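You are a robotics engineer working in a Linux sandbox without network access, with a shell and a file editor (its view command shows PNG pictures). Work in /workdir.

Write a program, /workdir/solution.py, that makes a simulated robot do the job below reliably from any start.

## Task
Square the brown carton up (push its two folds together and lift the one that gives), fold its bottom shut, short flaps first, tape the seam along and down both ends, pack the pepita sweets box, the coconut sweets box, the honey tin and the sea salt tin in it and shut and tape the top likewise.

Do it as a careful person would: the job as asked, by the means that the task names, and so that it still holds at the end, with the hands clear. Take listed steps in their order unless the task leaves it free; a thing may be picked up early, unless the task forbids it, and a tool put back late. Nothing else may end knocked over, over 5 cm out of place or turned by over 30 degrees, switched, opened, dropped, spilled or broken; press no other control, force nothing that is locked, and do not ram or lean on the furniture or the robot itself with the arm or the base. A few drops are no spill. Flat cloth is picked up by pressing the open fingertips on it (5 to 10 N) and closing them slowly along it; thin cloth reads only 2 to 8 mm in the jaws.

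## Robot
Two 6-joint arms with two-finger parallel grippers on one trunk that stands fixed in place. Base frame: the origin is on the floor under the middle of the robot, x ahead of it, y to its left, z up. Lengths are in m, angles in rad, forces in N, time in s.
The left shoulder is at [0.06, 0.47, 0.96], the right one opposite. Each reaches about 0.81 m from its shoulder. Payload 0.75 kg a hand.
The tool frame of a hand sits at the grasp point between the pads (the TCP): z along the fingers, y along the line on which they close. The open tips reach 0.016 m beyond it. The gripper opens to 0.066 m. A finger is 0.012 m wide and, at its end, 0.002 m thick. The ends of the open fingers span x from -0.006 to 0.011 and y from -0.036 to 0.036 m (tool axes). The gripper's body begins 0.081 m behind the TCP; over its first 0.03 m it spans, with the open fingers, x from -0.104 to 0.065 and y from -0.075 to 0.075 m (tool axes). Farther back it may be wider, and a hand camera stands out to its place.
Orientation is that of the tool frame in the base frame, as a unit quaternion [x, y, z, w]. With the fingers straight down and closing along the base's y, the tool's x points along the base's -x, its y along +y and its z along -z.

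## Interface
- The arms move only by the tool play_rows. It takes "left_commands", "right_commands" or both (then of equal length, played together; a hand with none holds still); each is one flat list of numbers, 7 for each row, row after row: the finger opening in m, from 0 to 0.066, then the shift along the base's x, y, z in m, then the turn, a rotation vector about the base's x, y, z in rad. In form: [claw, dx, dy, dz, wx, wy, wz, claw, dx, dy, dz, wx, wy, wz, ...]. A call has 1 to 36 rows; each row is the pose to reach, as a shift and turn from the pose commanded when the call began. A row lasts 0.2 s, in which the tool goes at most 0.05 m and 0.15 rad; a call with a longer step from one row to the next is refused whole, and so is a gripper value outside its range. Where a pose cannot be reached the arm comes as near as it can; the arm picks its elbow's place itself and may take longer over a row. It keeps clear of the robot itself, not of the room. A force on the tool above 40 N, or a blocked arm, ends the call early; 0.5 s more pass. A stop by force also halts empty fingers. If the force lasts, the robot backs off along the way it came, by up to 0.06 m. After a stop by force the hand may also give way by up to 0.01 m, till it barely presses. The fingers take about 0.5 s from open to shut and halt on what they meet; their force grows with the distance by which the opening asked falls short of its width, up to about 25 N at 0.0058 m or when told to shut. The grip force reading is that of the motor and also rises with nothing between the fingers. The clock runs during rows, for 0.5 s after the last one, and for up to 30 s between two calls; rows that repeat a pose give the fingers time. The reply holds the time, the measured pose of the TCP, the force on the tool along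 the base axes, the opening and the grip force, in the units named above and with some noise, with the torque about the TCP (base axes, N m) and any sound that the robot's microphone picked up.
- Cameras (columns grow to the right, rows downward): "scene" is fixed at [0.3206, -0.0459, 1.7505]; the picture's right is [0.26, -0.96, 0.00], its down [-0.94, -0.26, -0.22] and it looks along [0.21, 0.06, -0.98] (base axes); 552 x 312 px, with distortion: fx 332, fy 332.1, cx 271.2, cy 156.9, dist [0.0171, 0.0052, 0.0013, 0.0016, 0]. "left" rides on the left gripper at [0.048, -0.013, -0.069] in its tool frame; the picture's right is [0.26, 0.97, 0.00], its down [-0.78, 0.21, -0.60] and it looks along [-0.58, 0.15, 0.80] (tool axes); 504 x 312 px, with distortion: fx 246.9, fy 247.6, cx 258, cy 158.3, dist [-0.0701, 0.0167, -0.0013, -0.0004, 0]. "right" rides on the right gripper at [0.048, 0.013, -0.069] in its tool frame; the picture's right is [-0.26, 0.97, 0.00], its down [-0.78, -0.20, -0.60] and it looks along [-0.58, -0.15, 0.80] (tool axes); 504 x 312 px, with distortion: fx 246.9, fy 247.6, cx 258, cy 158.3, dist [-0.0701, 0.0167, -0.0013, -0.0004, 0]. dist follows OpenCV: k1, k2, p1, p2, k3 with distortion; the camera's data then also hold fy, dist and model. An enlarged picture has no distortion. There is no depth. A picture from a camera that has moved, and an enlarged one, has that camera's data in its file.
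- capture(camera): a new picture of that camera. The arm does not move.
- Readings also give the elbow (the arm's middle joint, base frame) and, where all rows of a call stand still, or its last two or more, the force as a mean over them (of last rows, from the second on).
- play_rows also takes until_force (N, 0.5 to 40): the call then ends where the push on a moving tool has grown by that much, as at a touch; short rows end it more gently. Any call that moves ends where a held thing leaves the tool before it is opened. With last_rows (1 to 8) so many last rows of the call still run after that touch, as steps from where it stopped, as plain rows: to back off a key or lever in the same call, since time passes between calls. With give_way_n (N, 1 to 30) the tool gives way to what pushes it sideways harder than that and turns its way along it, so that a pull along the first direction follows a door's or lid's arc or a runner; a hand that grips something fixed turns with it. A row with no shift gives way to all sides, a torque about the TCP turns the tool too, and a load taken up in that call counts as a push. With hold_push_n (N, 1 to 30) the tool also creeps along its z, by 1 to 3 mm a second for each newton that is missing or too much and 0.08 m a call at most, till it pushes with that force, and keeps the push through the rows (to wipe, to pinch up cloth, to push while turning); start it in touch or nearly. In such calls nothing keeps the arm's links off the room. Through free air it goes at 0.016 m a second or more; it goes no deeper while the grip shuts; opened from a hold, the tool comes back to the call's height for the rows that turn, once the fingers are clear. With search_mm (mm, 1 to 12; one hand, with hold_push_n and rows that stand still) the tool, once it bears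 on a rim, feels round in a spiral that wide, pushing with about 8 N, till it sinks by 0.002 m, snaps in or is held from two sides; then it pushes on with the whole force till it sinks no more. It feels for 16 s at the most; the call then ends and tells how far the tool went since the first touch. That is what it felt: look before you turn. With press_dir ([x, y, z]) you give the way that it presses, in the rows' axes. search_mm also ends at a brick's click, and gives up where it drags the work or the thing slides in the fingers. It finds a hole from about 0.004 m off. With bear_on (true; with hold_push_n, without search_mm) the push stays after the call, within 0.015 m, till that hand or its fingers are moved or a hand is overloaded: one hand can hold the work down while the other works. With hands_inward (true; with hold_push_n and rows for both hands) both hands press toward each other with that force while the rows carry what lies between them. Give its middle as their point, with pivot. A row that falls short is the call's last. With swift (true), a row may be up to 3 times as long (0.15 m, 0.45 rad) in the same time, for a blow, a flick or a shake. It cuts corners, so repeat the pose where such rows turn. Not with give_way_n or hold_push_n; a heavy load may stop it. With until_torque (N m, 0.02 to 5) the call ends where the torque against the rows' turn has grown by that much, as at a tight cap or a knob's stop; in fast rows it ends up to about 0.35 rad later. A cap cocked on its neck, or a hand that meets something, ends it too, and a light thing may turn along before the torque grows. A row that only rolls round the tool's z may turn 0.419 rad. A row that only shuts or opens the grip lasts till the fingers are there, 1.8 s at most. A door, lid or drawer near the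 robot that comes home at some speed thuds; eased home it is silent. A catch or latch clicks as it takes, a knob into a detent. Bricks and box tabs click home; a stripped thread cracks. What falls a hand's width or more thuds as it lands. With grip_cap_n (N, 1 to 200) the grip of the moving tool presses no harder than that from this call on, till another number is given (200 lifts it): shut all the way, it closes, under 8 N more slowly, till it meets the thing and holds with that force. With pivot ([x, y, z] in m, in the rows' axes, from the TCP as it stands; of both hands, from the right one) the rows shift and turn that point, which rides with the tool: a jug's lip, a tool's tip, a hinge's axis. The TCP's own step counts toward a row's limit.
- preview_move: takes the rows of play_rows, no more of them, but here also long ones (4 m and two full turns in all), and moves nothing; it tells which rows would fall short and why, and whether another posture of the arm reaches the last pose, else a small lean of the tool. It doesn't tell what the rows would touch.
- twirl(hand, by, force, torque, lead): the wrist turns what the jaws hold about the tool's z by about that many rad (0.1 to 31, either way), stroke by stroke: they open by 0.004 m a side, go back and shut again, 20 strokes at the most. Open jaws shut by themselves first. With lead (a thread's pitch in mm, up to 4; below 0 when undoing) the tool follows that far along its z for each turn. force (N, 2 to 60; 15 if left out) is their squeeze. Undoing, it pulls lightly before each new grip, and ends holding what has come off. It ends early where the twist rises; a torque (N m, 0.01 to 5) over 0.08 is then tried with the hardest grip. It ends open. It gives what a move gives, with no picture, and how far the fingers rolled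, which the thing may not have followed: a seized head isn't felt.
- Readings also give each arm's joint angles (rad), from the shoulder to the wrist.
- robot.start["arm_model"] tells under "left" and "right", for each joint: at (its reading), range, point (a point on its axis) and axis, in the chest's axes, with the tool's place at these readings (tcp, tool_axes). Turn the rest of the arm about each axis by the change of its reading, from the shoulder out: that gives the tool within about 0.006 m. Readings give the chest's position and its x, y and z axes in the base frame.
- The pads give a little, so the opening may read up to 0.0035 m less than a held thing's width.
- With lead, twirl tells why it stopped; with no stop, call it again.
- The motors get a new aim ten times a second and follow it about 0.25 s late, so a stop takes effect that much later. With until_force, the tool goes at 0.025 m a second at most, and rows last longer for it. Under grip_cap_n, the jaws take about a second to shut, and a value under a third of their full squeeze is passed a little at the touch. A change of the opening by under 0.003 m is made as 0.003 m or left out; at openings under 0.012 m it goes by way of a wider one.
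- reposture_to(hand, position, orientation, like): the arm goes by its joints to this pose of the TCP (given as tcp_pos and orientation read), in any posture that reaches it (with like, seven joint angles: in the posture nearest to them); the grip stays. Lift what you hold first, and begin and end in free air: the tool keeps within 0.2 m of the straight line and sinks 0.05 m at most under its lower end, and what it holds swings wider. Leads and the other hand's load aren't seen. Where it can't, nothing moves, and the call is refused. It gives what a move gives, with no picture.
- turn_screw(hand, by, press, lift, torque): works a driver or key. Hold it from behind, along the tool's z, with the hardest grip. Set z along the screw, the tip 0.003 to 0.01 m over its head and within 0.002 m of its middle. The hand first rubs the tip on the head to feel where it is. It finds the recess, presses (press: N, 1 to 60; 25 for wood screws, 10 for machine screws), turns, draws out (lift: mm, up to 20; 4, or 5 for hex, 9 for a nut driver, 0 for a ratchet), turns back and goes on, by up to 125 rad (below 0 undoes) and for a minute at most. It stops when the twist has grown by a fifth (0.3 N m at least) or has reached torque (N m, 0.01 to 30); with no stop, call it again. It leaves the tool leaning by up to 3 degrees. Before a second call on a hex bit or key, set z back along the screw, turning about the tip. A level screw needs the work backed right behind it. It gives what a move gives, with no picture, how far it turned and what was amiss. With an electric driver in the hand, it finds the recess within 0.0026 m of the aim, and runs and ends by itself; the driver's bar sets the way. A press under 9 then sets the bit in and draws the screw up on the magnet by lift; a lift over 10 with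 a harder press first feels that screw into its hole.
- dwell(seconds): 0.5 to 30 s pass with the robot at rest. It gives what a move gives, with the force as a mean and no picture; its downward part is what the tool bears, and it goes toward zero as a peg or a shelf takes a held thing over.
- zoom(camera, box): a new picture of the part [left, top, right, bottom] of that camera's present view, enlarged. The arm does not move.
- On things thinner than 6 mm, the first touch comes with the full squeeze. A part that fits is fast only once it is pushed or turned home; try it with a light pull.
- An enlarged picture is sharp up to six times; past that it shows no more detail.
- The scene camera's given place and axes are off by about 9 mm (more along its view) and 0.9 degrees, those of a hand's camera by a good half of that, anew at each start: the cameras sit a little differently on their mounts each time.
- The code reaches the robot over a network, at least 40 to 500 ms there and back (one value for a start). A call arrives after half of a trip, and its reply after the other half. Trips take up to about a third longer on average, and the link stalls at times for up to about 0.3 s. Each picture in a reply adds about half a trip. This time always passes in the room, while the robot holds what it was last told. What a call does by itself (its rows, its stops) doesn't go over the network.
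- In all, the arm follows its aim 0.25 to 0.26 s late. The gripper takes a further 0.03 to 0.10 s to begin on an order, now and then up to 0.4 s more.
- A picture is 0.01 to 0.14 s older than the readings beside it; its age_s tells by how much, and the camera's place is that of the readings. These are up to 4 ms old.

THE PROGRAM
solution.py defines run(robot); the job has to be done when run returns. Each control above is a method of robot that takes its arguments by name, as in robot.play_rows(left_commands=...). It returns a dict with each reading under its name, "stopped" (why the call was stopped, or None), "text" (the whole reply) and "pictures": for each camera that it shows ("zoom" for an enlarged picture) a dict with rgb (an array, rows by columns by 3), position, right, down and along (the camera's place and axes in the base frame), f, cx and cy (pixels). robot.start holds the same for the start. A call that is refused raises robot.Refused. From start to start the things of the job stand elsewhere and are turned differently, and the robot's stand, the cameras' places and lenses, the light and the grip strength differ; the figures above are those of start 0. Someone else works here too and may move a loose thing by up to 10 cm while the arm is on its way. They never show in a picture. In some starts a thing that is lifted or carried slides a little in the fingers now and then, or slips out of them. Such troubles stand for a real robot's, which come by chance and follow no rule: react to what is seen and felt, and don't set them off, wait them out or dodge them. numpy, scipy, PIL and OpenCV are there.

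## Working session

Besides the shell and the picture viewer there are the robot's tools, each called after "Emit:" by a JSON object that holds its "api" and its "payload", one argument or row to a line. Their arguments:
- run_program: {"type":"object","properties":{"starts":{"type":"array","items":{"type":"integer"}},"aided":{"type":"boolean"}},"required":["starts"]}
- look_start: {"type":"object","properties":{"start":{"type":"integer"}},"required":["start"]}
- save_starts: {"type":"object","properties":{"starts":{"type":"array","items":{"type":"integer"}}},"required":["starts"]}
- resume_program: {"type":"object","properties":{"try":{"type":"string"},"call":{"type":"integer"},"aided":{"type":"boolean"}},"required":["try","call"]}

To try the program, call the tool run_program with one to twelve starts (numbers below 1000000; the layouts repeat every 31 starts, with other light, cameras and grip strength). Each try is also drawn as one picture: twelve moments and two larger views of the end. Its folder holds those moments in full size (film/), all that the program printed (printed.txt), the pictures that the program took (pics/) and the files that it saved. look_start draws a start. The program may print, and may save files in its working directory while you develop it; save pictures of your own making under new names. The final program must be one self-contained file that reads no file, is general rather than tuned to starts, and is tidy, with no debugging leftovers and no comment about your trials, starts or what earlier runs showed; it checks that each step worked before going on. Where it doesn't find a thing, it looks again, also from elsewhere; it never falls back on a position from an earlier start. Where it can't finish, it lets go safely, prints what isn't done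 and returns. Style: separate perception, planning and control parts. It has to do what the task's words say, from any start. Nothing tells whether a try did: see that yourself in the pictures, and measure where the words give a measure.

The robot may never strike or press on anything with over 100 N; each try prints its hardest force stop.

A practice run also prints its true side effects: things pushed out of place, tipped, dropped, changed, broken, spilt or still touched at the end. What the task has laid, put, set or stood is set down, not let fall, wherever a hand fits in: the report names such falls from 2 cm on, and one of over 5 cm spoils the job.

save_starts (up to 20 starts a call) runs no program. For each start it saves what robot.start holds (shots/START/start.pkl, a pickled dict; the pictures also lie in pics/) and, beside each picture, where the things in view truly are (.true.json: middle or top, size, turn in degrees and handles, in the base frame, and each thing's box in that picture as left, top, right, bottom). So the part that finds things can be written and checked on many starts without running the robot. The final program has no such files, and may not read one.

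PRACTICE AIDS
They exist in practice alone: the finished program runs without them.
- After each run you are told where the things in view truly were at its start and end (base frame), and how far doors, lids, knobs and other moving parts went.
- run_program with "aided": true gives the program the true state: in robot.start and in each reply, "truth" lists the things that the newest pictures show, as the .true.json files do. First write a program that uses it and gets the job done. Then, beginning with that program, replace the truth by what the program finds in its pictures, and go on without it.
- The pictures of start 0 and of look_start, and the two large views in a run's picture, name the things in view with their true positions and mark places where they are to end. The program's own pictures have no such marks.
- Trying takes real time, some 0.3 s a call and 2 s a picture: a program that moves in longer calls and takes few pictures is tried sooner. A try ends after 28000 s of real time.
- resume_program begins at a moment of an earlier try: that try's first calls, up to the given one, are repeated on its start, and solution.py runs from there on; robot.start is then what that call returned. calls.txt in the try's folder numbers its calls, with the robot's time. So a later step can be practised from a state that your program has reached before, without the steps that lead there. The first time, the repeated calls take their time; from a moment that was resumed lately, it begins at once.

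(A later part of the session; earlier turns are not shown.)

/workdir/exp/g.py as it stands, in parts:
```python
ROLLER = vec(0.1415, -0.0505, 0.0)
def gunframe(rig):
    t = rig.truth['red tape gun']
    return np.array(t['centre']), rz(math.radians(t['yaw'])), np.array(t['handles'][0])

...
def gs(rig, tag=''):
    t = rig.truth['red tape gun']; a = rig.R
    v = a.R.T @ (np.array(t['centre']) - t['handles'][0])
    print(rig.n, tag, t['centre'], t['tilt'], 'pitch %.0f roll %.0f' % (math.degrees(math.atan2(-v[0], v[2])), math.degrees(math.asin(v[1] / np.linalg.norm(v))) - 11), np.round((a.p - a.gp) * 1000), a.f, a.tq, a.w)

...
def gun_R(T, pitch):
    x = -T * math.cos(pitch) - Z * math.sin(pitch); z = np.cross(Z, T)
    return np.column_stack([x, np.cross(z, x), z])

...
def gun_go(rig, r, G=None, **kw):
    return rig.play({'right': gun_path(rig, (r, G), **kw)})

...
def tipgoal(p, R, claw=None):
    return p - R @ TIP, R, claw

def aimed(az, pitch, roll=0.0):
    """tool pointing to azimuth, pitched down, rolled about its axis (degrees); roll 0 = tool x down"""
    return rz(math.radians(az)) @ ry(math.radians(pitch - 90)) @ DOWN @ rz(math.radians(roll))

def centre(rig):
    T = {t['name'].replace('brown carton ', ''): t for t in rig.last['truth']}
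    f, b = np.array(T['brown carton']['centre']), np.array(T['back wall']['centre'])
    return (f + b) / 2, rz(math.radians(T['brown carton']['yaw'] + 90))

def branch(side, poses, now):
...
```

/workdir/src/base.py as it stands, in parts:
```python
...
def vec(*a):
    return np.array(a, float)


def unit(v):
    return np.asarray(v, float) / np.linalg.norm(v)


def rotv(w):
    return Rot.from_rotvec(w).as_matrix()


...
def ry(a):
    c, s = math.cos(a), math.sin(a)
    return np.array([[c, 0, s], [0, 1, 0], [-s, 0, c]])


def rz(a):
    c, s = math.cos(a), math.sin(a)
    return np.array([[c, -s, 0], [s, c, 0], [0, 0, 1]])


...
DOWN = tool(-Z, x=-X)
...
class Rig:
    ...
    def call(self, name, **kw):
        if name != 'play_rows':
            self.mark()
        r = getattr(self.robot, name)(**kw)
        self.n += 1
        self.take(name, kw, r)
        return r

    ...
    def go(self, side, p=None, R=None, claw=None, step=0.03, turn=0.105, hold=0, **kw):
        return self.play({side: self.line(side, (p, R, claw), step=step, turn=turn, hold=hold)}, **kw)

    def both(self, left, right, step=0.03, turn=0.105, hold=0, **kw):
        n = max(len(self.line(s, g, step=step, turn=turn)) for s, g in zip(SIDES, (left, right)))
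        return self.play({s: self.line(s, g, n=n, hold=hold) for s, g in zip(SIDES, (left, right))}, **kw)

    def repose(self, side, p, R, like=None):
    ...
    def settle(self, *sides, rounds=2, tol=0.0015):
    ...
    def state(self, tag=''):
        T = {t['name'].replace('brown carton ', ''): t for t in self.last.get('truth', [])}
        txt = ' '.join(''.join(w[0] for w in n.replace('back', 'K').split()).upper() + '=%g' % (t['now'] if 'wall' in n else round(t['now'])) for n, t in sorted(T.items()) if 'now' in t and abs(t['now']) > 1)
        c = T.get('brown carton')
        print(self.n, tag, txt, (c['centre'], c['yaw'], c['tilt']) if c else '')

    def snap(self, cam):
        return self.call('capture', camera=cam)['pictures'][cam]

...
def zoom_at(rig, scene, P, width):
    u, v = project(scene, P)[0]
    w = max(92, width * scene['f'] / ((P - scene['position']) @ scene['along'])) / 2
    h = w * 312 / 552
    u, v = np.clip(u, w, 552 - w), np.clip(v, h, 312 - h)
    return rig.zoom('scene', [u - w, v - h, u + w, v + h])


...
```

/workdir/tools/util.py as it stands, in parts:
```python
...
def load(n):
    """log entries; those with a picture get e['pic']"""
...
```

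View /workdir/runs/032_start3/film.png

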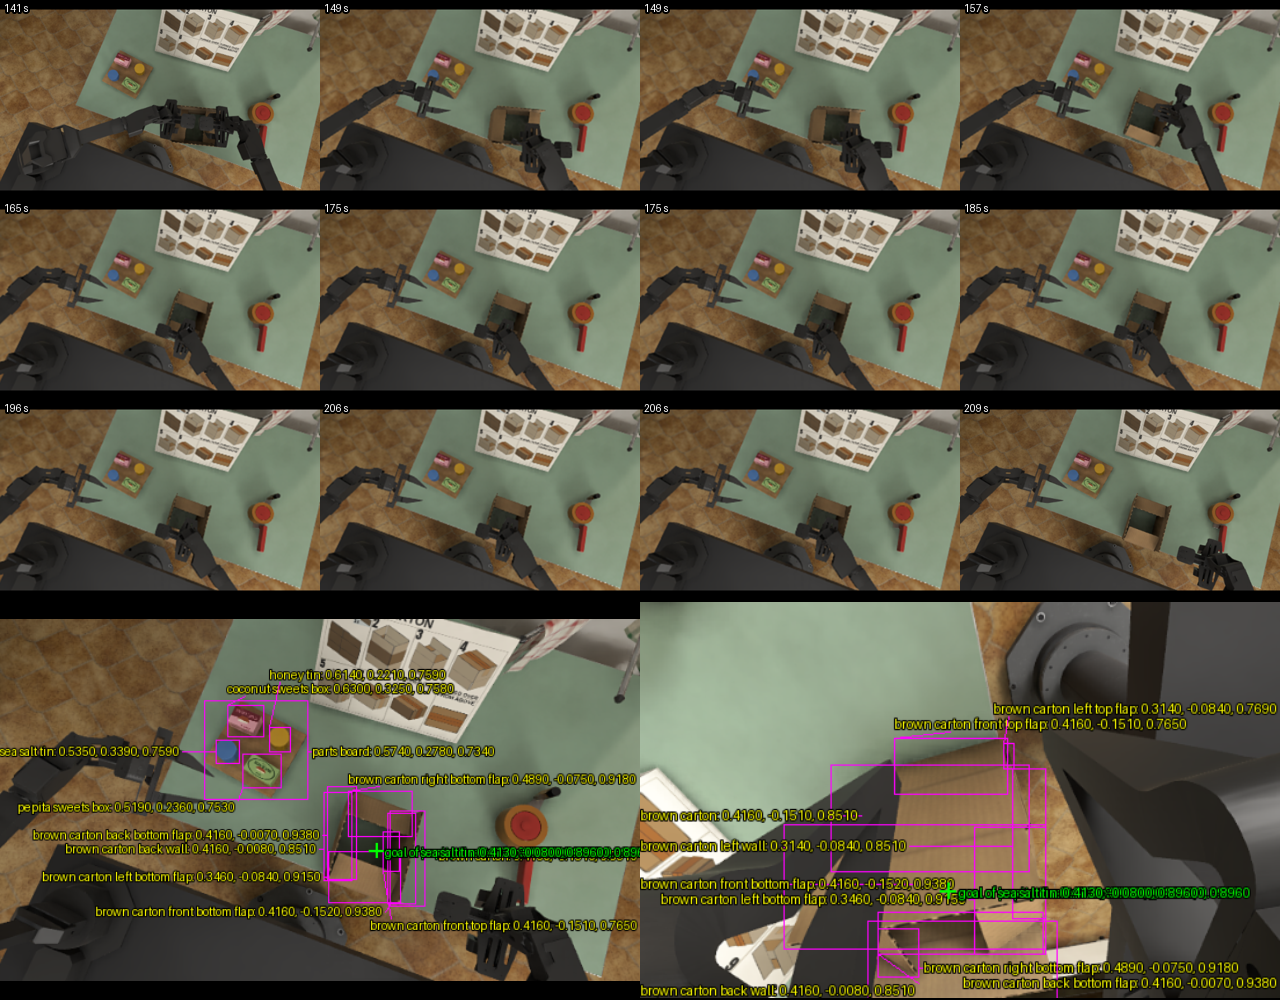

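```bash
cd /workdir; cat tools/util.py; python3 - <<'E'
import pickle, numpy as np
L=pickle.load(open('runs/032_start3/log.pkl','rb'))
for e in L:
    T={t['name']:t for t in e.get('truth',[])}
    f=T.get('brown carton left bottom flap')
    if 'right_tcp_pos' in e and f: print(e['n'],f['now'],f['pivot'],e['right_tcp_pos'],e['right_wrist_force'],e['right_ft_torque'],e['right_grip_width'])
E
```

```text
import glob, json, pickle, os
RESUME=None
exec(open('/workdir/src/base.py').read())
def rundir(n): return glob.glob('/workdir/runs/%03d_*' % n)[0]
def load(n):
    """log entries; those with a picture get e['pic']"""
    d = rundir(n)
    log = pickle.load(open(d + '/log.pkl', 'rb'))
    files = [f for f in sorted(glob.glob(d + '/pics/*.png'), key=lambda f: int(os.path.basename(f).split('_')[0])) if '/000_' not in f]
    es = [e for e in log[1:] if e['cams']]
    files = files[len(files) - len(es):] if len(files) >= len(es) else files
    rd = log[0]
    for e in log:
        if 'left_tcp_pos' in e: rd = e
        e['rd'] = rd
    for e, f in zip(es, files):
        e['pic'] = dict(list(e['cams'].values())[0]); e['file'] = f
        e['pic']['rgb'] = cv2.imread(f)[:, :, ::-1].copy()
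    return log
def pose(e, s):
    return np.array(e['rd'][s + '_tcp_pos']), Rot.from_quat(e['rd'][s + '_orientation']).as_matrix()
def ortho(pic, o, u, v, ur, vr, res=0.0004, grid=0.01):
    """resample the picture on a plane, with a grid"""
    U, V = np.meshgrid(np.arange(ur[0], ur[1], res), np.arange(vr[1], vr[0], -res))
    uv = project(pic, o + U.reshape(-1, 1) * u + V.reshape(-1, 1) * v).astype(np.float32)
    im = cv2.remap(pic['rgb'], uv[:, 0].reshape(U.shape), uv[:, 1].reshape(U.shape), cv2.INTER_CUBIC)
    im = np.clip(255 * (im / 255.) ** 0.65, 0, 255).astype(np.uint8)
    if grid:
        g = im.copy()
        for k in range(math.ceil(ur[0] / grid), int(ur[1] / grid) + 1):
            x = int(round((k * grid - ur[0]) / res)); cv2.line(g, (x, 0), (x, im.shape[0]), (255, 0, 0) if k % 5 == 0 else (0, 255, 255))
            if k % 2 == 0: cv2.putText(im, '%d' % round(k * grid * 1000), (x - 8, 10), 0, 0.33, (255, 255, 0))
        for k in range(math.ceil(vr[0] / grid), int(vr[1] / grid) + 1):
            y = int(round((vr[1] - k * grid) / res)); cv2.line(g, (0, y), (im.shape[1], y), (255, 0, 0) if k % 5 == 0 else (0, 255, 255))
            if k % 2 == 0: cv2.putText(im, '%d' % round(k * grid * 1000), (0, y + 3), 0, 0.33, (255, 255, 0))
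        im = cv2.addWeighted(im, 0.75, g, 0.25, 0)
    return im
def save(path, *ims, axis=1):
    n = max(i.shape[1 - axis] for i in ims)
    ims = [np.pad(i, [(0, n - i.shape[0]) if axis == 1 else (0, 4), (0, 4) if axis == 1 else (0, n - i.shape[1]), (0, 0)]) for i in ims]
    cv2.imwrite(path, np.concatenate(ims, axis)[:, :, ::-1])
117 40.7 [0.336, -0.081, 0.898] [0.4528, -0.2231, 1.0181] [2.9, 1.4, 0.7] [-0.05, -0.01, -0.04] 0.0302
118 40.7 [0.336, -0.081, 0.898] [0.4511, -0.241, 1.0568] [0.6, 1.0, -0.5] [0.0, -0.07, -0.04] 0.0302
119 40.7 [0.336, -0.081, 0.898] [0.3455, -0.0767, 1.0066] [-1.1, -1.7, -0.3] [0.0, 0.01, -0.03] 0.0302
120 40.7 [0.336, -0.081, 0.898] [0.343, -0.0797, 0.9724] [2.0, 2.6, -0.6] [-0.02, -0.02, -0.01] 0.0502
121 91.0 [0.334, -0.081, 0.898] [0.3434, -0.0774, 0.9167] [1.6, 0.7, 4.4] [-0.04, -0.13, 0.06] 0.0505
122 91.3 [0.332, -0.076, 0.898] [0.3494, -0.0723, 0.9159] [-6.3, -3.0, 16.3] [-0.13, 0.26, 0.07] 0.0348
123 91.3 [0.332, -0.076, 0.898] [0.3494, -0.0721, 0.916] [-4.0, -3.9, 15.5] [-0.16, 0.29, 0.02] 0.0348
124 94.5 [0.322, -0.079, 0.898] [0.3459, -0.0751, 0.9155] [1.4, 2.0, 11.3] [-0.09, 0.17, 0.05] 0.0494
125 51.7 [0.323, -0.083, 0.898] [0.3401, -0.0789, 0.9616] [0.6, 0.0, 0.1] [0.02, 0.01, -0.01] 0.0497
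126 51.7 [0.323, -0.083, 0.898] [0.3404, -0.0787, 0.9733] [-0.6, 0.3, -1.2] [0.01, -0.01, 0.0] 0.0497
127 91.5 [0.322, -0.083, 0.898] [0.3427, -0.0771, 0.9155] [0.8, -1.3, 3.7] [-0.04, -0.07, -0.04] 0.0497
128 92.6 [0.328, -0.076, 0.898] [0.3407, -0.0707, 0.9151] [-7.0, -1.5, 26.0] [-0.35, 0.45, -0.03] 0.0289
129 92.6 [0.328, -0.075, 0.898] [0.3407, -0.0705, 0.9151] [-6.1, -1.5, 25.7] [-0.33, 0.42, -0.08] 0.0289
130 117.3 [0.334, -0.081, 0.898] [0.3413, -0.0758, 0.8989] [1.8, 3.3, 3.3] [0.02, -0.05, 0.04] 0.05
131 60.7 [0.33, -0.082, 0.898] [0.3399, -0.0776, 0.9634] [0.7, 0.5, -1.6] [0.0, 0.01, -0.01] 0.0497
132 60.7 [0.33, -0.082, 0.898] [0.3397, -0.0774, 0.9732] [1.1, 0.0, -1.1] [0.06, -0.01, 0.02] 0.0497
133 92.8 [0.33, -0.082, 0.898] [0.3411, -0.077, 0.915] [1.0, -1.1, 3.0] [-0.05, -0.04, -0.01] 0.05
134 92.7 [0.329, -0.075, 0.898] [0.3395, -0.0706, 0.9152] [-5.5, -1.1, 25.0] [-0.32, 0.4, -0.05] 0.0238
135 92.3 [0.332, -0.075, 0.898] [0.3387, -0.0709, 0.9157] [-1.2, -0.3, 17.8] [-0.22, 0.23, 0.02] 0.0189
136 114.8 [0.34, -0.079, 0.898] [0.3376, -0.074, 0.9049] [0.3, 1.1, 6.0] [-0.01, -0.11, 0.03] 0.0497
137 62.2 [0.338, -0.082, 0.898] [0.3375, -0.0763, 0.9627] [0.7, -0.9, -1.2] [0.0, 0.01, 0.05] 0.0497
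138 62.2 [0.338, -0.082, 0.898] [0.3378, -0.0761, 0.9719] [0.5, 0.2, 0.1] [0.0, 0.01, -0.01] 0.0497
139 91.1 [0.338, -0.082, 0.898] [0.3397, -0.0753, 0.9165] [0.7, -0.9, 3.5] [-0.04, -0.05, 0.01] 0.05
140 99.8 [0.335, -0.08, 0.898] [0.3497, -0.0734, 0.9154] [0.9, -0.4, 21.3] [-0.16, 0.32, 0.06] 0.023
141 98.5 [0.333, -0.08, 0.898] [0.3413, -0.074, 0.9157] [1.4, 0.3, 14.4] [-0.18, 0.11, 0.01] 0.0097
142 100.5 [0.313, -0.078, 0.895] [0.3414, -0.0715, 0.9125] [-3.4, -3.3, 16.7] [-0.1, 0.49, -0.09] 0.0502
143 62.2 [0.314, -0.084, 0.898] [0.3411, -0.0794, 0.9626] [-0.6, -0.1, -1.0] [-0.03, -0.04, -0.01] 0.0497
144 62.2 [0.314, -0.084, 0.898] [0.3427, -0.0793, 0.966] [-0.6, 0.4, -1.3] [0.0, -0.01, 0.03] 0.0497
145 62.2 [0.314, -0.084, 0.898] [0.3417, -0.0804, 1.0221] [0.3, -0.4, -1.3] [-0.01, 0.01, 0.03] 0.0497
146 62.2 [0.314, -0.084, 0.898] [0.3417, -0.279, 1.0247] [1.1, 1.0, 1.2] [-0.02, 0.03, -0.01] 0.0497
```

```bash
cd /workdir; cat > exp/e14.py <<'E'

def main(rig):
    sc = rig.mem['sc']
    rig.both((rig.L.gp + vec(0, 0.1, 0.03),), (rig.R.gp + vec(0, -0.02, 0.04),))
    R = rz(math.pi / 2) @ DOWN
    def at(u, z, w):
        return tipgoal(h + vec(u - w / 2 - 0.006, 0.008, z), R, w)
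    h = np.array(rig.truth['left bottom flap']['pivot'])
    rig.repose('right', at(0.04, 0.09, 0.06)[0], R)
    for w in (0.03, 0.02, 0.012, 0.0):
        h = np.array(rig.truth['left bottom flap']['pivot'])
        rig.go('right', *at(0.035, 0.06, 0.06))
        rig.go('right', *at(0.035, -0.022, 0.06), step=0.01)
        rig.go('right', *at(max(w, 0.008) - 0.002, -0.022, w), step=0.005, hold=8)
        print(rig.R.f, rig.R.w, rig.R.gf, rig.R.p); rig.state('held %g' % w)
        rig.go('right', *at(0.035, -0.015, 0.06)); rig.go('right', *at(0.035, 0.05, 0.06)); rig.state('free')
    rig.call('dwell', seconds=10); rig.state()
    rig.go('right', rig.R.gp + vec(0, 0, 0.06)); rig.go('right', rig.R.gp + vec(0, -0.2, 0.0))
E
tools/mk exp/e14.py exp/g.py 30:117; tools/dry 30:117
```

```text
dry ok: 25 calls, 45 s
```

Emit:
{"api": "resume_program", "payload": {
  "try": "030_start3",
  "call": 117,
  "aided": true
}}

```text
start 3: the program ran to its end; ended at 208 s after 25 calls; force stops 0; side effects: none; picture: runs/033_start3/film.png
truly, at the start (base frame, m): brown carton middle [0.478, -0.071, 0.732], turned -83.0 degrees; pepita sweets box middle [0.519, 0.236, 0.753], turned 77.0 degrees; brown carton inside top [0.434, -0.077, 0.803], turned -83.0 degrees; coconut sweets box middle [0.63, 0.325, 0.758], turned 85.0 degrees; honey tin middle [0.614, 0.221, 0.759], turned 81.0 degrees; sea salt tin middle [0.535, 0.339, 0.759], turned 81.0 degrees; brown carton front bottom flap middle [0.392, -0.082, 0.732], turned to 0.0 degrees (shut 90.0, open 0.0); brown carton back bottom flap middle [0.409, -0.221, 0.741], turned to 0.0 degrees (shut 90.0, open 0.0); brown carton left bottom flap middle [0.392, -0.052, 0.738], turned to 0.0 degrees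 (shut 90.0, open 0.0); brown carton back wall middle [0.495, -0.21, 0.741], turned to 178.0 degrees (shut 90.0, open 0.0); brown carton left wall middle [0.474, -0.041, 0.738], turned to 2.0 degrees (shut 90.0, open 0.0); brown carton left top flap middle [0.556, -0.031, 0.738], turned to 0.0 degrees (shut 90.0, open 0.0); brown carton front top flap middle [0.564, -0.061, 0.732], turned to 0.0 degrees (shut 90.0, open 0.0); brown carton back top flap middle [0.581, -0.2, 0.741], turned to 0.0 degrees (shut 90.0, open 0.0); parts board middle [0.574, 0.278, 0.734], turned 81.0 degrees; red tape gun middle [0.572, -0.459, 0.759], turned 6.0 degrees
truly, at the end (base frame, m): brown carton middle [0.404, -0.152, 0.851], turned 4.0 degrees; pepita sweets box middle [0.519, 0.236, 0.753], turned 77.0 degrees; brown carton inside top [0.399, -0.081, 0.896], turned 4.0 degrees; coconut sweets box middle [0.63, 0.325, 0.758], turned 85.0 degrees; honey tin middle [0.614, 0.221, 0.759], turned 81.0 degrees; sea salt tin middle [0.535, 0.339, 0.759], turned 81.0 degrees; brown carton front bottom flap middle [0.404, -0.153, 0.938], turned to -0.4 degrees (shut 90.0, open 0.0); brown carton left bottom flap middle [0.331, -0.088, 0.879], turned to 121.8 degrees (shut 90.0, open 0.0); brown carton left wall middle [0.301, -0.088, 0.851], turned to 86.8 degrees (shut 90.0, open 0.0); brown carton right bottom flap middle [0.475, -0.074, 0.918], turned to 55.6 degrees (shut 90.0, open 0.0); brown carton back bottom flap middle [0.401, -0.008, 0.938], turned to -1.4 degrees (shut 90.0, open 0.0); brown carton front top flap middle [0.404, -0.152, 0.765], turned to 0.8 degrees (shut 90.0, open 0.0); brown carton left top flap middle [0.301, -0.088, 0.769], turned to -0.0 degrees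 (shut 90.0, open 0.0); brown carton right wall middle [0.504, -0.073, 0.851], turned to 86.8 degrees (shut 90.0, open 0.0); brown carton back wall middle [0.401, -0.009, 0.851], turned to 93.2 degrees (shut 90.0, open 0.0); parts board middle [0.574, 0.278, 0.734], turned 81.0 degrees
truly, parts that move: brown carton front bottom flap turns from 90 (shut) to 0 (open) degrees: 0 at the start, -0.4 to 0.8 on the way, -0.4 at the end; brown carton back bottom flap turns from 90 (shut) to 0 (open) degrees: 0 at the start, -1.4 to 0 on the way, -1.4 at the end; brown carton left bottom flap turns from 90 (shut) to 0 (open) degrees: 0 at the start, 0 to 172 on the way, 121.8 at the end; brown carton back wall turns from 90 (shut) to 0 (open) degrees: 178 at the start, 92.1 to 178 on the way, 93.2 at the end; brown carton left wall turns from 90 (shut) to 0 (open) degrees: 2 at the start, 2 to 87.9 on the way, 86.8 at the end; brown carton left top flap turns from 90 (shut) to 0 (open) degrees: 0 at the start, 0 to 0 on the way, -0 at the end; brown carton front top flap turns from 90 (shut) to 0 (open) degrees: 0 at the start, 0 to 0.9 on the way, 0.8 at the end; brown carton back top flap turns from 90 (shut) to 0 (open) degrees: 0 at the start, 0 to 1 on the way, 0.9 at the end
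[-2.8 -3.   4.5] 0.0313 3.7 [ 0.3402 -0.0681  0.898 ]
122 held 0.03 KBF=-1 KW=92.5 LBF=123 LW=87.6 RBF=56 RW=87.5 ([0.43, -0.151, 0.851], 1.0, 90)
124 free KBF=-1 KW=92.8 LBF=68 LW=87.2 RBF=56 RW=87.2 ([0.424, -0.154, 0.851], 2.0, 90)
[-3.1 -2.6  2.5] 0.0208 6.3 [ 0.3226 -0.0729  0.8974]
127 held 0.02 KBF=-1 KW=92.1 LBF=136 LW=87.9 RBF=56 RW=87.9 ([0.42, -0.151, 0.851], 3.0, 90)
129 free KBF=-1 KW=92.4 LBF=76 LW=87.6 RBF=56 RW=87.6 ([0.416, -0.153, 0.851], 4.0, 90)
[1.1 1.4 5.7] 0.0135 5.3 [ 0.3083 -0.075   0.895 ]
132 held 0.012 KBF=-1 KW=92.7 LBF=153 LW=87.3 RBF=56 RW=87.3 ([0.411, -0.153, 0.851], 4.0, 90)
134 free KBF=-1 KW=92.8 LBF=102 LW=87.2 RBF=56 RW=87.2 ([0.407, -0.153, 0.851], 4.0, 90)
[-2.7 -2.8  3.5] 0.0051 33.3 [ 0.2995 -0.0774  0.8946]
137 held 0 KBF=-1 KW=93.5 LBF=172 LW=86.5 RBF=56 RW=86.5 ([0.405, -0.153, 0.851], 4.0, 90)
139 free KBF=-1 KW=93.2 LBF=122 LW=86.8 RBF=56 RW=86.8 ([0.404, -0.152, 0.851], 4.0, 90)
140  KBF=-1 KW=93.2 LBF=122 LW=86.8 RBF=56 RW=86.8 ([0.404, -0.152, 0.851], 4.0, 90)
```

```bash
cd /workdir
cat > exp/e15.py <<'E'

def overfold(rig, name, w, hold=1.0):
    c, C = centre(rig); C = C @ rz(-math.pi / 2)
    h = np.array(rig.truth[name]['pivot'])
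    d = C[:, 0] * np.sign((c - h) @ C[:, 0])
    R = C @ aimed(90, 70)
    def at(u, z, w):
        return tipgoal(h + d * (u - w / 2) + C @ vec(0.001, 0.03, z), R, w)
    rig.go('right', rig.R.gp + Z * (1.04 - rig.R.gp[2]))
    rig.repose('right', at(0.035, 0.12, 0.06)[0], R)
    rig.go('right', *at(0.035, 0.06, 0.06))
    rig.go('right', *at(0.035, -0.024, 0.06), step=0.01)
    rig.go('right', *at(w - 0.002, -0.024, w), step=0.005, hold=2)
    rig.call('dwell', seconds=hold)
    print(rig.R.f, rig.R.w, rig.R.gf, rig.R.p, end=' '); rig.state('held %g' % w)
    rig.go('right', *at(0.035, -0.015, 0.06)); rig.go('right', *at(0.035, 0.1, 0.06)); rig.state('free')

def longs(rig):
    c, C = centre(rig); C = C @ rz(-math.pi / 2)
    def flaps(a, r=0.055):
        t = math.radians(a)
        y, z = 0.072 - r * math.sin(t) + 0.003 * math.cos(t), 0.0505 + r * math.cos(t) + 0.003 * math.sin(t)
        return tipgoal(c + C @ vec(0, y, z), C @ aimed(-90, np.clip(a, 8, 50)), 0.055), tipgoal(c + C @ vec(0, -y, z), C @ aimed(90, np.clip(a, 8, 50)), 0.055)
    l, r = flaps(-30)
    l0 = rig.L.gp, rig.L.gR
    rig.repose('right', r[0] + Z * 0.08, r[1], branch('right', [flaps(a)[1] for a in (-30, 30, 60, 90)], rig.R.q))
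    rig.both((l[0] + Z * 0.06,) + l[1:], (r[0] + Z * 0.06,) + r[1:])
    rig.both(l, r)
    ok = True
    for a in (0, 15, 30, 45, 60, 75, 92):
        rig.both(*flaps(a, 0.055 if a < 50 else 0.045), step=0.008)
        if a >= 30: print(a, rig.L.f, rig.R.f, end=' '); rig.state()
        if a == 30 and rig.truth['back bottom flap']['now'] + rig.truth['front bottom flap']['now'] < 30: ok = False; break
    rig.both(*flaps(10)); rig.both(l, r); rig.state('released')
    rig.both(l0, (r[0] + Z * 0.08,))
    return ok

def main(rig):
    rig.go('right', rig.R.gp + Z * 0.06)
    overfold(rig, 'right bottom flap', 0.024)
    if longs(rig): return
    for w in (0.022, 0.018):
        overfold(rig, 'right bottom flap', w, 15); overfold(rig, 'left bottom flap', w, 15)
        if longs(rig): return
E
tools/mk exp/e15.py exp/g.py 33:129; tools/dry 33:129
```

```text
Traceback (most recent call last):
  File "/workdir/tools/dry", line 50, in <module>
    runpy.run_path('/workdir/solution.py')['run'](m)
    ~~~~~~~~~~~~~~~~~~~~~~~~~~~~~~~~~~~~~~~~~~~~~^^^
  File "/workdir/solution.py", line 330, in run
    main(rig)
    ~~~~^^^^^
  File "/workdir/solution.py", line 446, in main
    overfold(rig, 'right bottom flap', 0.024)
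    ~~~~~~~~^^^^^^^^^^^^^^^^^^^^^^^^^^^^^^^^^
  File "/workdir/solution.py", line 416, in overfold
    rig.repose('right', at(0.035, 0.12, 0.06)[0], R)
    ~~~~~~~~~~^^^^^^^^^^^^^^^^^^^^^^^^^^^^^^^^^^^^^^
  File "/workdir/solution.py", line 253, in repose
    q = min([v for v in ik(side, p, R) if (v > Q_LO).all() and (v < Q_HI).all()], key=lambda v: np.abs(v - like).sum())
ValueError: min() iterable argument is empty
```

```bash
cd /workdir; sed -i 's/aimed(90, 70)/aimed(90, 60)/; s/vec(0.001, 0.03, z)/vec(0.001, 0.035, z)/; s/at(0.035, 0.12, 0.06)/at(0.035, 0.085, 0.06)/; s/at(0.035, 0.1, 0.06)/at(0.035, 0.085, 0.06)/; s/1.04 - rig/1.0 - rig/' exp/e15.py; tools/mk exp/e15.py exp/g.py 33:129; tools/dry 33:129 2>&1 | tail -4
```

```text
dry ok: 68 calls, 145 s
```

Emit:
{"api": "resume_program", "payload": {
  "try": "033_start3",
  "call": 129,
  "aided": true
}}

```text
start 3: the program ran to its end; ended at 275 s after 47 calls; force stops 0; side effects: none; picture: runs/034_start3/film.png
truly, at the start (base frame, m): brown carton middle [0.478, -0.071, 0.732], turned -83.0 degrees; pepita sweets box middle [0.519, 0.236, 0.753], turned 77.0 degrees; brown carton inside top [0.434, -0.077, 0.803], turned -83.0 degrees; coconut sweets box middle [0.63, 0.325, 0.758], turned 85.0 degrees; honey tin middle [0.614, 0.221, 0.759], turned 81.0 degrees; sea salt tin middle [0.535, 0.339, 0.759], turned 81.0 degrees; brown carton front bottom flap middle [0.392, -0.082, 0.732], turned to 0.0 degrees (shut 90.0, open 0.0); brown carton back bottom flap middle [0.409, -0.221, 0.741], turned to 0.0 degrees (shut 90.0, open 0.0); brown carton left bottom flap middle [0.392, -0.052, 0.738], turned to 0.0 degrees (shut 90.0, open 0.0); brown carton back wall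 middle [0.495, -0.21, 0.741], turned to 178.0 degrees (shut 90.0, open 0.0); brown carton left wall middle [0.474, -0.041, 0.738], turned to 2.0 degrees (shut 90.0, open 0.0); brown carton left top flap middle [0.556, -0.031, 0.738], turned to 0.0 degrees (shut 90.0, open 0.0); brown carton front top flap middle [0.564, -0.061, 0.732], turned to 0.0 degrees (shut 90.0, open 0.0); brown carton back top flap middle [0.581, -0.2, 0.741], turned to 0.0 degrees (shut 90.0, open 0.0); parts board middle [0.574, 0.278, 0.734], turned 81.0 degrees; red tape gun middle [0.572, -0.459, 0.759], turned 6.0 degrees
truly, at the end (base frame, m): pepita sweets box middle [0.519, 0.236, 0.753], turned 77.0 degrees; brown carton inside top [0.411, -0.079, 0.896], turned 2.0 degrees; coconut sweets box middle [0.63, 0.325, 0.758], turned 85.0 degrees; honey tin middle [0.614, 0.221, 0.759], turned 81.0 degrees; sea salt tin middle [0.535, 0.339, 0.759], turned 81.0 degrees; brown carton front bottom flap middle [0.413, -0.129, 0.931], turned to 37.0 degrees (shut 90.0, open 0.0); brown carton right bottom flap middle [0.479, -0.075, 0.9], turned to 87.4 degrees (shut 90.0, open 0.0); brown carton left bottom flap middle [0.347, -0.083, 0.9], turned to 87.4 degrees (shut 90.0, open 0.0); brown carton back bottom flap middle [0.413, -0.028, 0.931], turned to 36.3 degrees (shut 90.0, open 0.0); brown carton right wall middle [0.515, -0.075, 0.851], turned to 88.2 degrees (shut 90.0, open 0.0); brown carton left wall middle [0.312, -0.083, 0.851], turned to 88.2 degrees (shut 90.0, open 0.0); brown carton back wall middle [0.413, -0.007, 0.851], turned to 91.8 degrees (shut 90.0, open 0.0); brown carton back top flap middle [0.413, -0.008, 0.765], turned to 0.7 degrees (shut 90.0, open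 0.0); parts board middle [0.574, 0.278, 0.734], turned 81.0 degrees; red tape gun middle [0.572, -0.459, 0.759], turned 6.0 degrees
truly, parts that move: brown carton front bottom flap turns from 90 (shut) to 0 (open) degrees: 0 at the start, -2.7 to 75.8 on the way, 37 at the end; brown carton back bottom flap turns from 90 (shut) to 0 (open) degrees: 0 at the start, -1.4 to 69.2 on the way, 36.3 at the end; brown carton left bottom flap turns from 90 (shut) to 0 (open) degrees: 0 at the start, 0 to 143.8 on the way, 87.4 at the end; brown carton back wall turns from 90 (shut) to 0 (open) degrees: 178 at the start, 89.5 to 178 on the way, 91.8 at the end; brown carton left wall turns from 90 (shut) to 0 (open) degrees: 2 at the start, 2 to 88.2 on the way, 88.2 at the end; brown carton left top flap turns from 90 (shut) to 0 (open) degrees: 0 at the start, 0 to 0 on the way, 0 at the end; brown carton front top flap turns from 90 (shut) to 0 (open) degrees: 0 at the start, 0 to 2.3 on the way, 0.7 at the end; brown carton back top flap turns from 90 (shut) to 0 (open) degrees: 0 at the start, 0 to 1.1 on the way, 0.7 at the end
[5.  2.6 4.3] 0.0248 3.5 [ 0.5104 -0.047   0.9021] 136 held 0.024 KBF=-1 KW=90 FBF=-1 FTF=2 LBF=76 RBF=128 RW=90 ([0.416, -0.147, 0.851], -2.0, 90)
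138 free KBF=-1 KW=91 FBF=-1 FTF=2 LBF=76 RBF=71 RW=89 ([0.416, -0.149, 0.851], -2.0, 90)
30 [0.3 9.3 0.8] [ -1.1 -10.2  -0.2] 144  KBF=8 KW=90.5 FBF=10 LBF=76 RBF=71 RW=89.5 ([0.42, -0.147, 0.851], -2.0, 90)
146 released KBF=1 KW=91.1 FBF=1 LBF=76 RBF=71 RW=88.9 ([0.416, -0.149, 0.851], -1.0, 90)
152 STOP stopped in row 3 (right hand): the held thing left the tool; the commanded pose is now the measured one
[-0.2 -1.2  0. ] 0.0216 3.8 [ 0.5134 -0.0476  0.8937] 153 held 0.022 KBF=1 KW=89.6 FTF=2 LBF=76 RBF=143 RW=90.4 ([0.421, -0.157, 0.852], -2.0, 90)
155 free KBF=1 KW=92.8 FTF=1 LBF=76 RBF=101 RW=87.2 ([0.423, -0.156, 0.851], -3.0, 90)
[-1.8 -0.5  3.7] 0.023 4.6 [ 0.3372 -0.0476  0.892 ] 161 held 0.022 KBF=1 KTF=1 KW=92.6 LBF=144 RBF=87 RW=87.4 ([0.427, -0.152, 0.851], 0.0, 90)
163 free KBF=1 KW=92.7 LBF=87 RBF=87 RW=87.3 ([0.42, -0.154, 0.851], 1.0, 90)
30 [-1.2  6.9  1.2] [ 0.4 -5.1  0. ] 169  KBF=15 KW=92.4 FBF=15 LBF=87 RBF=87 RW=87.6 ([0.422, -0.152, 0.851], 2.0, 90)
45 [-1.3  6.3  4. ] [-1.1 -6.3  3.3] 170  KBF=30 KW=92 FBF=28 LBF=87 RBF=87 RW=88 ([0.421, -0.152, 0.851], 1.0, 90)
60 [0.3 5.1 6.5] [-0.3 -2.7  7.9] 171  KBF=40 KW=91.9 FBF=40 LBF=88 RBF=88 RW=88.1 ([0.421, -0.152, 0.851], 1.0, 90)
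75 [0.6 3.3 9. ] [ 0.7 -2.5  9. ] 172  KBF=51 KW=91.9 FBF=54 LBF=88 RBF=88 RW=88.1 ([0.421, -0.152, 0.851], 1.0, 90)
92 [ 2.9 -1.4  7.9] [2.6 1.  8.3] 173  KBF=69 KW=91.9 FBF=76 LBF=89 RBF=89 RW=88.1 ([0.42, -0.152, 0.851], 1.0, 90)
175 released KBF=36 KW=91.8 FBF=37 LBF=87 RBF=87 RW=88.2 ([0.414, -0.151, 0.851], 2.0, 90)
```

```bash
cd /workdir
cat exp/e9.py exp/e10.py; sed -n '/^def main/,$p' runs/019_start3/solution.py
```

```text
def main(rig):
    sc = rig.mem['sc']
    for s in SIDES: rig.repose(s, rig.arm[s].p + Z * 0.01, DOWN)
    g, G, h = gunframe(rig)
    c, C = frame(rig)
    rig.mem['gun0'] = g, G, h
    rig.mem['grip'] = gp, gR = vec(-0.045, -0.018, -0.002), ry(-0.4) @ DOWN
    p, R = g + G @ gp, G @ gR
    rig.go('right', p + Z * 0.08, R, 0.05); rig.settle('right')
    rig.go('right', p, step=0.012); rig.settle('right'); gs(rig)
    rig.go('right', claw=0.0, hold=3); gs(rig)
    rig.R.load = (0.4, gR.T @ (vec(0.02, 0, 0) - gp))
    for i in range(3):
        rig.go('right', rig.R.gp + Z * 0.03, step=0.008); gs(rig)
    rig.call('dwell', seconds=3); gs(rig)
    T = -C[:, 0]
    r = c + C @ vec(0.08, -0.08, 0.012 + 0.012)
    gun_go(rig, r + vec(0, -0.15, 0.12), gun_R(T, 0.8)); gs(rig)
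    zoom_at(rig, sc, rig.R.p, 0.7); rig.snap('right'); gs(rig)

def extra(rig):
    ks = [k for k in rig.last if not k.startswith(('left', 'right', 'chest')) and k not in ('t', 'text', 'pictures', 'stopped', 'truth')]
    if ks: print({k: rig.last[k] for k in ks})

def main(rig):
    sc = rig.mem['sc']
    c, C = frame(rig)
    T = -C[:, 0]
    rig.go('left', rig.L.gp + Z * 0.03); rig.go('left', rig.L.gp + C @ vec(0.0, 0.052, 0)); rig.go('left', rig.L.gp - Z * 0.03, step=0.008)
    for y, pitch, F in ((-0.13, 0.35, 2), (-0.06, 1.3, 8), (0.025, 0.8, 6)):
        r = c + C @ vec(0.04, y, 0.012 + 0.012)
        gun_go(rig, r + Z * 0.04, gun_R(T, pitch))
        for i in range(12):
            r0 = r + Z * (-0.01 - 0.008 * i)
            gun_go(rig, r0); extra(rig)
            if rig.R.f[2] > F: break
        rig.call('dwell', seconds=1.5); gs(rig)
        gun_go(rig, r0 + T * 0.08, step=0.008); gs(rig); extra(rig)
        gun_go(rig, r + T * 0.12 + Z * 0.04, step=0.012); gs(rig); extra(rig)
        zoom_at(rig, sc, r + T * 0.06, 0.4)
    print(rig.log[-2]['text'][-600:])
def main(rig):
    sc = rig.mem['sc']
    for s in SIDES: rig.repose(s, rig.arm[s].p + Z * 0.01, DOWN)
    g, G, h = gunframe(rig)
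    c, C = frame(rig)
    rig.mem['gun0'] = g, G, h
    rig.mem['grip'] = gp, gR = vec(-0.045, -0.018, -0.002), ry(-0.4) @ DOWN
    p, R = g + G @ gp, G @ gR
    rig.go('right', p + Z * 0.08, R, 0.05); rig.settle('right')
    rig.go('right', p, step=0.012); rig.settle('right'); gs(rig)
    rig.go('right', claw=0.0, hold=3); gs(rig)
    rig.R.load = (0.4, gR.T @ (vec(0.02, 0, 0) - gp))
    for i in range(3):
        rig.go('right', rig.R.gp + Z * 0.03, step=0.008); gs(rig)
    rig.call('dwell', seconds=3); gs(rig)
    T = -C[:, 0]
    r = c + C @ vec(0.08, -0.08, 0.012 + 0.012)
    gun_go(rig, r + vec(0, -0.15, 0.12), gun_R(T, 0.8)); gs(rig)
    zoom_at(rig, sc, rig.R.p, 0.7); rig.snap('right'); gs(rig)
```

```bash
cd /workdir; cat >> exp/g.py <<'E'

def true_gun(rig):
    g0, G0, h0 = rig.mem['gun0']
    t = rig.truth['red tape gun']
    G = rig.R.R @ rig.mem['grip'][1].T
    a, b = unit(G @ G0.T @ (h0 - g0)), unit(np.array(t['handles'][0]) - t['centre'])
    G = rotv(np.cross(a, b)) @ G
    return np.array(t['centre']) + G @ ROLLER, G

def gun_aim(rig):
    p, R = rig.mem['grip']
    G = rig.R.gR @ R.T
    return rig.R.gp - G @ (p - ROLLER), G

def gst(rig, tag=''):
    r, G = true_gun(rig); c, C = rig.mem['c']
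    print(rig.n, tag, 'roller', np.round(C.T @ (r - c) * 1000), 'aim', np.round(C.T @ (gun_aim(rig)[0] - c) * 1000), 'pitch %.0f' % math.degrees(math.atan2(-G[2, 0], G[2, 1])), 'axis', np.round(C.T @ G[:, 2], 2)[[0, 2]], rig.R.f, rig.L.f, rig.truth['inside']['top'], [rig.truth[k + ' bottom flap']['now'] for k in ('front', 'back')], {k: v for k, v in rig.last.items() if 'sound' in k} or '')
E
cat > exp/e16.py <<'E'

def main(rig):
    sc = rig.mem['sc']
    rig.go('right', rig.R.gp + vec(-0.05, -0.03, 0.03))
    rig.snap('scene')
    t = rig.truth['inside']; c, C = np.array(t['top']), rz(math.radians(t['yaw'])); c[2] = 0.9035
    rig.mem['c'] = c, C
    R = C @ aimed(-90, 24, 90)
    if (R[:, 0] @ X) > 0: R = C @ aimed(-90, 24, -90)
    rig.repose('left', tipgoal(c + C @ vec(-0.06, 0.02, 0.09), R)[0], R)
    rig.go('left', *tipgoal(c + C @ vec(-0.06, -0.036, 0.08), R, 0.0))
    rig.go('left', *tipgoal(c + C @ vec(-0.06, -0.03, 0.04), R), step=0.01); rig.state()
    rig.go('left', *tipgoal(c + C @ vec(-0.06, -0.02, 0.0), R), step=0.01); rig.state(rig.L.f)
    rig.go('left', *tipgoal(c + C @ vec(-0.06, -0.02, -0.015), R), step=0.01); rig.state(rig.L.f)
    rig.go('left', *tipgoal(c + C @ vec(-0.06, -0.02, -0.025), R), step=0.01); rig.state(rig.L.f)
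    g, G, h = gunframe(rig)
    rig.mem['gun0'] = g, G, h
    gp, gR = vec(-0.045, -0.018, -0.002), ry(-0.45) @ DOWN
    p, R = g + G @ gp, G @ gR
    rig.repose('right', p + Z * 0.2, R, vec(0, 0, 1.5, 0, 1, 0))
    rig.go('right', p + Z * 0.08, R, 0.05); rig.settle('right')
    rig.go('right', p, step=0.012); rig.settle('right')
    rig.go('right', claw=0.0, hold=3)
    rig.mem['grip'] = gp, gR = gp, ry(-0.663) @ DOWN
    rig.R.load = (0.45, gR.T @ (vec(0.02, 0, 0) - gp))
    rig.go('right', p + Z * 0.02, G @ gR, turn=0.05); rig.go('right', p + Z * 0.15, step=0.015); gs(rig); gst(rig)
    T = -C[:, 0]
    gun_go(rig, c + C @ vec(0.17, -0.2, 0.0), gun_R(T, 1.0)); gst(rig)
    gun_go(rig, c + C @ vec(0.15, 0, -0.055), gun_R(T, math.pi / 2)); gs(rig); gst(rig)
    zoom_at(rig, sc, c, 0.6); rig.snap('left'); rig.snap('right'); rig.snap('scene')
E
tools/mk exp/e16.py exp/g.py 34:176; tools/dry 34:176 2>&1 | tail -4
```

```text
    q = self.solve(p, R)
  File "/workdir/solution.py", line 140, in solve
    raise ValueError('%s out of reach %s' % (self.side, p))
ValueError: right out of reach [ 0.5861 -0.0891  1.0414]
```

```bash
cd /workdir; sed -i 's/vec(0.15, 0, -0.055), gun_R(T, math.pi \/ 2)/vec(0.14, 0, -0.055), gun_R(T, 1.4)/; s/vec(0.17, -0.2, 0.0)/vec(0.16, -0.15, -0.03)/' exp/e16.py; sed -i 's/^    gun_go(rig, c + C @ vec(0.16/    gun_go(rig, c + C @ vec(0.2, -0.28, 0.0), gun_R(T, 1.0))\n&/' exp/e16.py; tools/mk exp/e16.py exp/g.py 34:176; tools/dry 34:176 2>&1 | tail -4
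```

```text
dry ok: 25 calls, 36 s
```

Emit:
{"api": "resume_program", "payload": {
  "try": "034_start3",
  "call": 176,
  "aided": true
}}

```text
start 3: the program ran to its end; ended at 307 s after 22 calls; force stops 0; side effects: pc gun is still touched; pc carton back bottom is still touched; picture: runs/035_start3/film.png
truly, at the start (base frame, m): brown carton middle [0.478, -0.071, 0.732], turned -83.0 degrees; pepita sweets box middle [0.519, 0.236, 0.753], turned 77.0 degrees; brown carton inside top [0.434, -0.077, 0.803], turned -83.0 degrees; coconut sweets box middle [0.63, 0.325, 0.758], turned 85.0 degrees; honey tin middle [0.614, 0.221, 0.759], turned 81.0 degrees; sea salt tin middle [0.535, 0.339, 0.759], turned 81.0 degrees; brown carton front bottom flap middle [0.392, -0.082, 0.732], turned to 0.0 degrees (shut 90.0, open 0.0); brown carton back bottom flap middle [0.409, -0.221, 0.741], turned to 0.0 degrees (shut 90.0, open 0.0); brown carton left bottom flap middle [0.392, -0.052, 0.738], turned to 0.0 degrees (shut 90.0, open 0.0); brown carton back wall middle [0.495, -0.21, 0.741], turned to 178.0 degrees (shut 90.0, open 0.0); brown carton left wall middle [0.474, -0.041, 0.738], turned to 2.0 degrees (shut 90.0, open 0.0); brown carton left top flap middle [0.556, -0.031, 0.738], turned to 0.0 degrees (shut 90.0, open 0.0); brown carton front top flap middle [0.564, -0.061, 0.732], turned to 0.0 degrees (shut 90.0, open 0.0); brown carton back top flap middle [0.581, -0.2, 0.741], turned to 0.0 degrees (shut 90.0, open 0.0); parts board middle [0.574, 0.278, 0.734], turned 81.0 degrees; red tape gun middle [0.572, -0.459, 0.759], turned 6.0 degrees
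truly, at the end (base frame, m): brown carton middle [0.418, -0.161, 0.851], turned 4.0 degrees; pepita sweets box middle [0.519, 0.236, 0.753], turned 77.0 degrees; brown carton inside top [0.414, -0.089, 0.896], turned 4.0 degrees; coconut sweets box middle [0.63, 0.325, 0.758], turned 85.0 degrees; honey tin middle [0.614, 0.221, 0.759], turned 81.0 degrees; sea salt tin middle [0.535, 0.339, 0.759], turned 81.0 degrees; brown carton left bottom flap middle [0.35, -0.094, 0.898], turned to 90.0 degrees (shut 90.0, open 0.0); brown carton back bottom flap middle [0.416, -0.053, 0.902], turned to 90.3 degrees (shut 90.0, open 0.0); red tape gun middle [0.578, -0.086, 0.997], turned -47.0 degrees; brown carton front bottom flap middle [0.417, -0.139, 0.931], turned to 36.9 degrees (shut 90.0, open 0.0); brown carton left wall middle [0.314, -0.095, 0.851], turned to 88.3 degrees (shut 90.0, open 0.0); brown carton back wall middle [0.413, -0.017, 0.851], turned to 91.7 degrees (shut 90.0, open 0.0); brown carton right bottom flap middle [0.482, -0.084, 0.898], turned to 90.0 degrees (shut 90.0, open 0.0); brown carton right wall middle [0.517, -0.082, 0.851], turned to 88.3 degrees (shut 90.0, open 0.0); brown carton back top flap middle [0.413, -0.018, 0.765], turned to 1.4 degrees (shut 90.0, open 0.0); brown carton front top flap middle [0.418, -0.16, 0.765], turned to 1.7 degrees (shut 90.0, open 0.0)
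truly, parts that move: brown carton front bottom flap turns from 90 (shut) to 0 (open) degrees: 0 at the start, -2.7 to 75.8 on the way, 36.9 at the end; brown carton back bottom flap turns from 90 (shut) to 0 (open) degrees: 0 at the start, -1.4 to 90.3 on the way, 90.3 at the end; brown carton left bottom flap turns from 90 (shut) to 0 (open) degrees: 0 at the start, 0 to 143.8 on the way, 90 at the end; brown carton back wall turns from 90 (shut) to 0 (open) degrees: 178 at the start, 89.5 to 178 on the way, 91.7 at the end; brown carton left wall turns from 90 (shut) to 0 (open) degrees: 2 at the start, 2 to 90.5 on the way, 88.3 at the end; brown carton left top flap turns from 90 (shut) to 0 (open) degrees: 0 at the start, 0 to 0 on the way, 0 at the end; brown carton front top flap turns from 90 (shut) to 0 (open) degrees: 0 at the start, -2 to 2.3 on the way, 1.7 at the end; brown carton back top flap turns from 90 (shut) to 0 (open) degrees: 0 at the start, 0 to 5.3 on the way, 1.4 at the end
181  KBF=40 KTF=2 KW=91.7 FBF=36 LBF=87 LW=88.3 RBF=88 RW=88.3 ([0.414, -0.149, 0.851], 2.0, 90)
182 [-0.5 -3.6 21.4] KBF=43 KTF=5 KW=91.7 FBF=34 FTF=-2 LBF=87 LW=88.3 RBF=88 RW=88.3 ([0.414, -0.145, 0.851], 2.0, 90)
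183 [ 0.1 -2.2  7.3] KBF=88 KTF=3 KW=91.7 FBF=37 LBF=89 LW=88.3 RBF=90 RW=88.3 ([0.418, -0.158, 0.851], 4.0, 90)
184 [-1.9  1.5 15.5] KBF=90 KTF=2 KW=91.7 FBF=37 LBF=90 LW=88.3 RBF=90 RW=88.3 ([0.418, -0.16, 0.851], 4.0, 90)
191  [0.571, -0.458, 0.91] 9 pitch 62 roll 1 [-1. -0. -5.] [ 0.7  1.3 -5.5] [-0.13  0.24 -0.01] 0.0219
191  roller [ 290. -423.   27.] aim [ 292. -426.    6.] pitch -79 axis [-0.15  0.99] [ 0.7  1.3 -5.5] [-2.9  0.6 13.9] [0.414, -0.089, 0.896] [36.9, 90.3] 
193  roller [ 159. -176.  -31.] aim [ 160. -150.  -30.] pitch 57 axis [-0.1   0.11] [ 2.9  0.5 -4. ] [-1.8 -1.1 13.8] [0.414, -0.089, 0.896] [36.9, 90.3] 
194  [0.578, -0.086, 0.996] 79 pitch 63 roll 0 [-1.  1. -1.] [-3.7 -2.2 -5.6] [0.06 0.13 0.01] 0.0219
194  roller [140. -36. -54.] aim [140.   0. -55.] pitch 80 axis [-0.07  0.17] [-3.7 -2.2 -5.6] [-2.   0.6 13. ] [0.414, -0.089, 0.896] [36.9, 90.3]
```

```bash
cd /workdir; tools/last 2 1.2 4
```

```text
runs/035_start3
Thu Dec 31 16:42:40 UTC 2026
```

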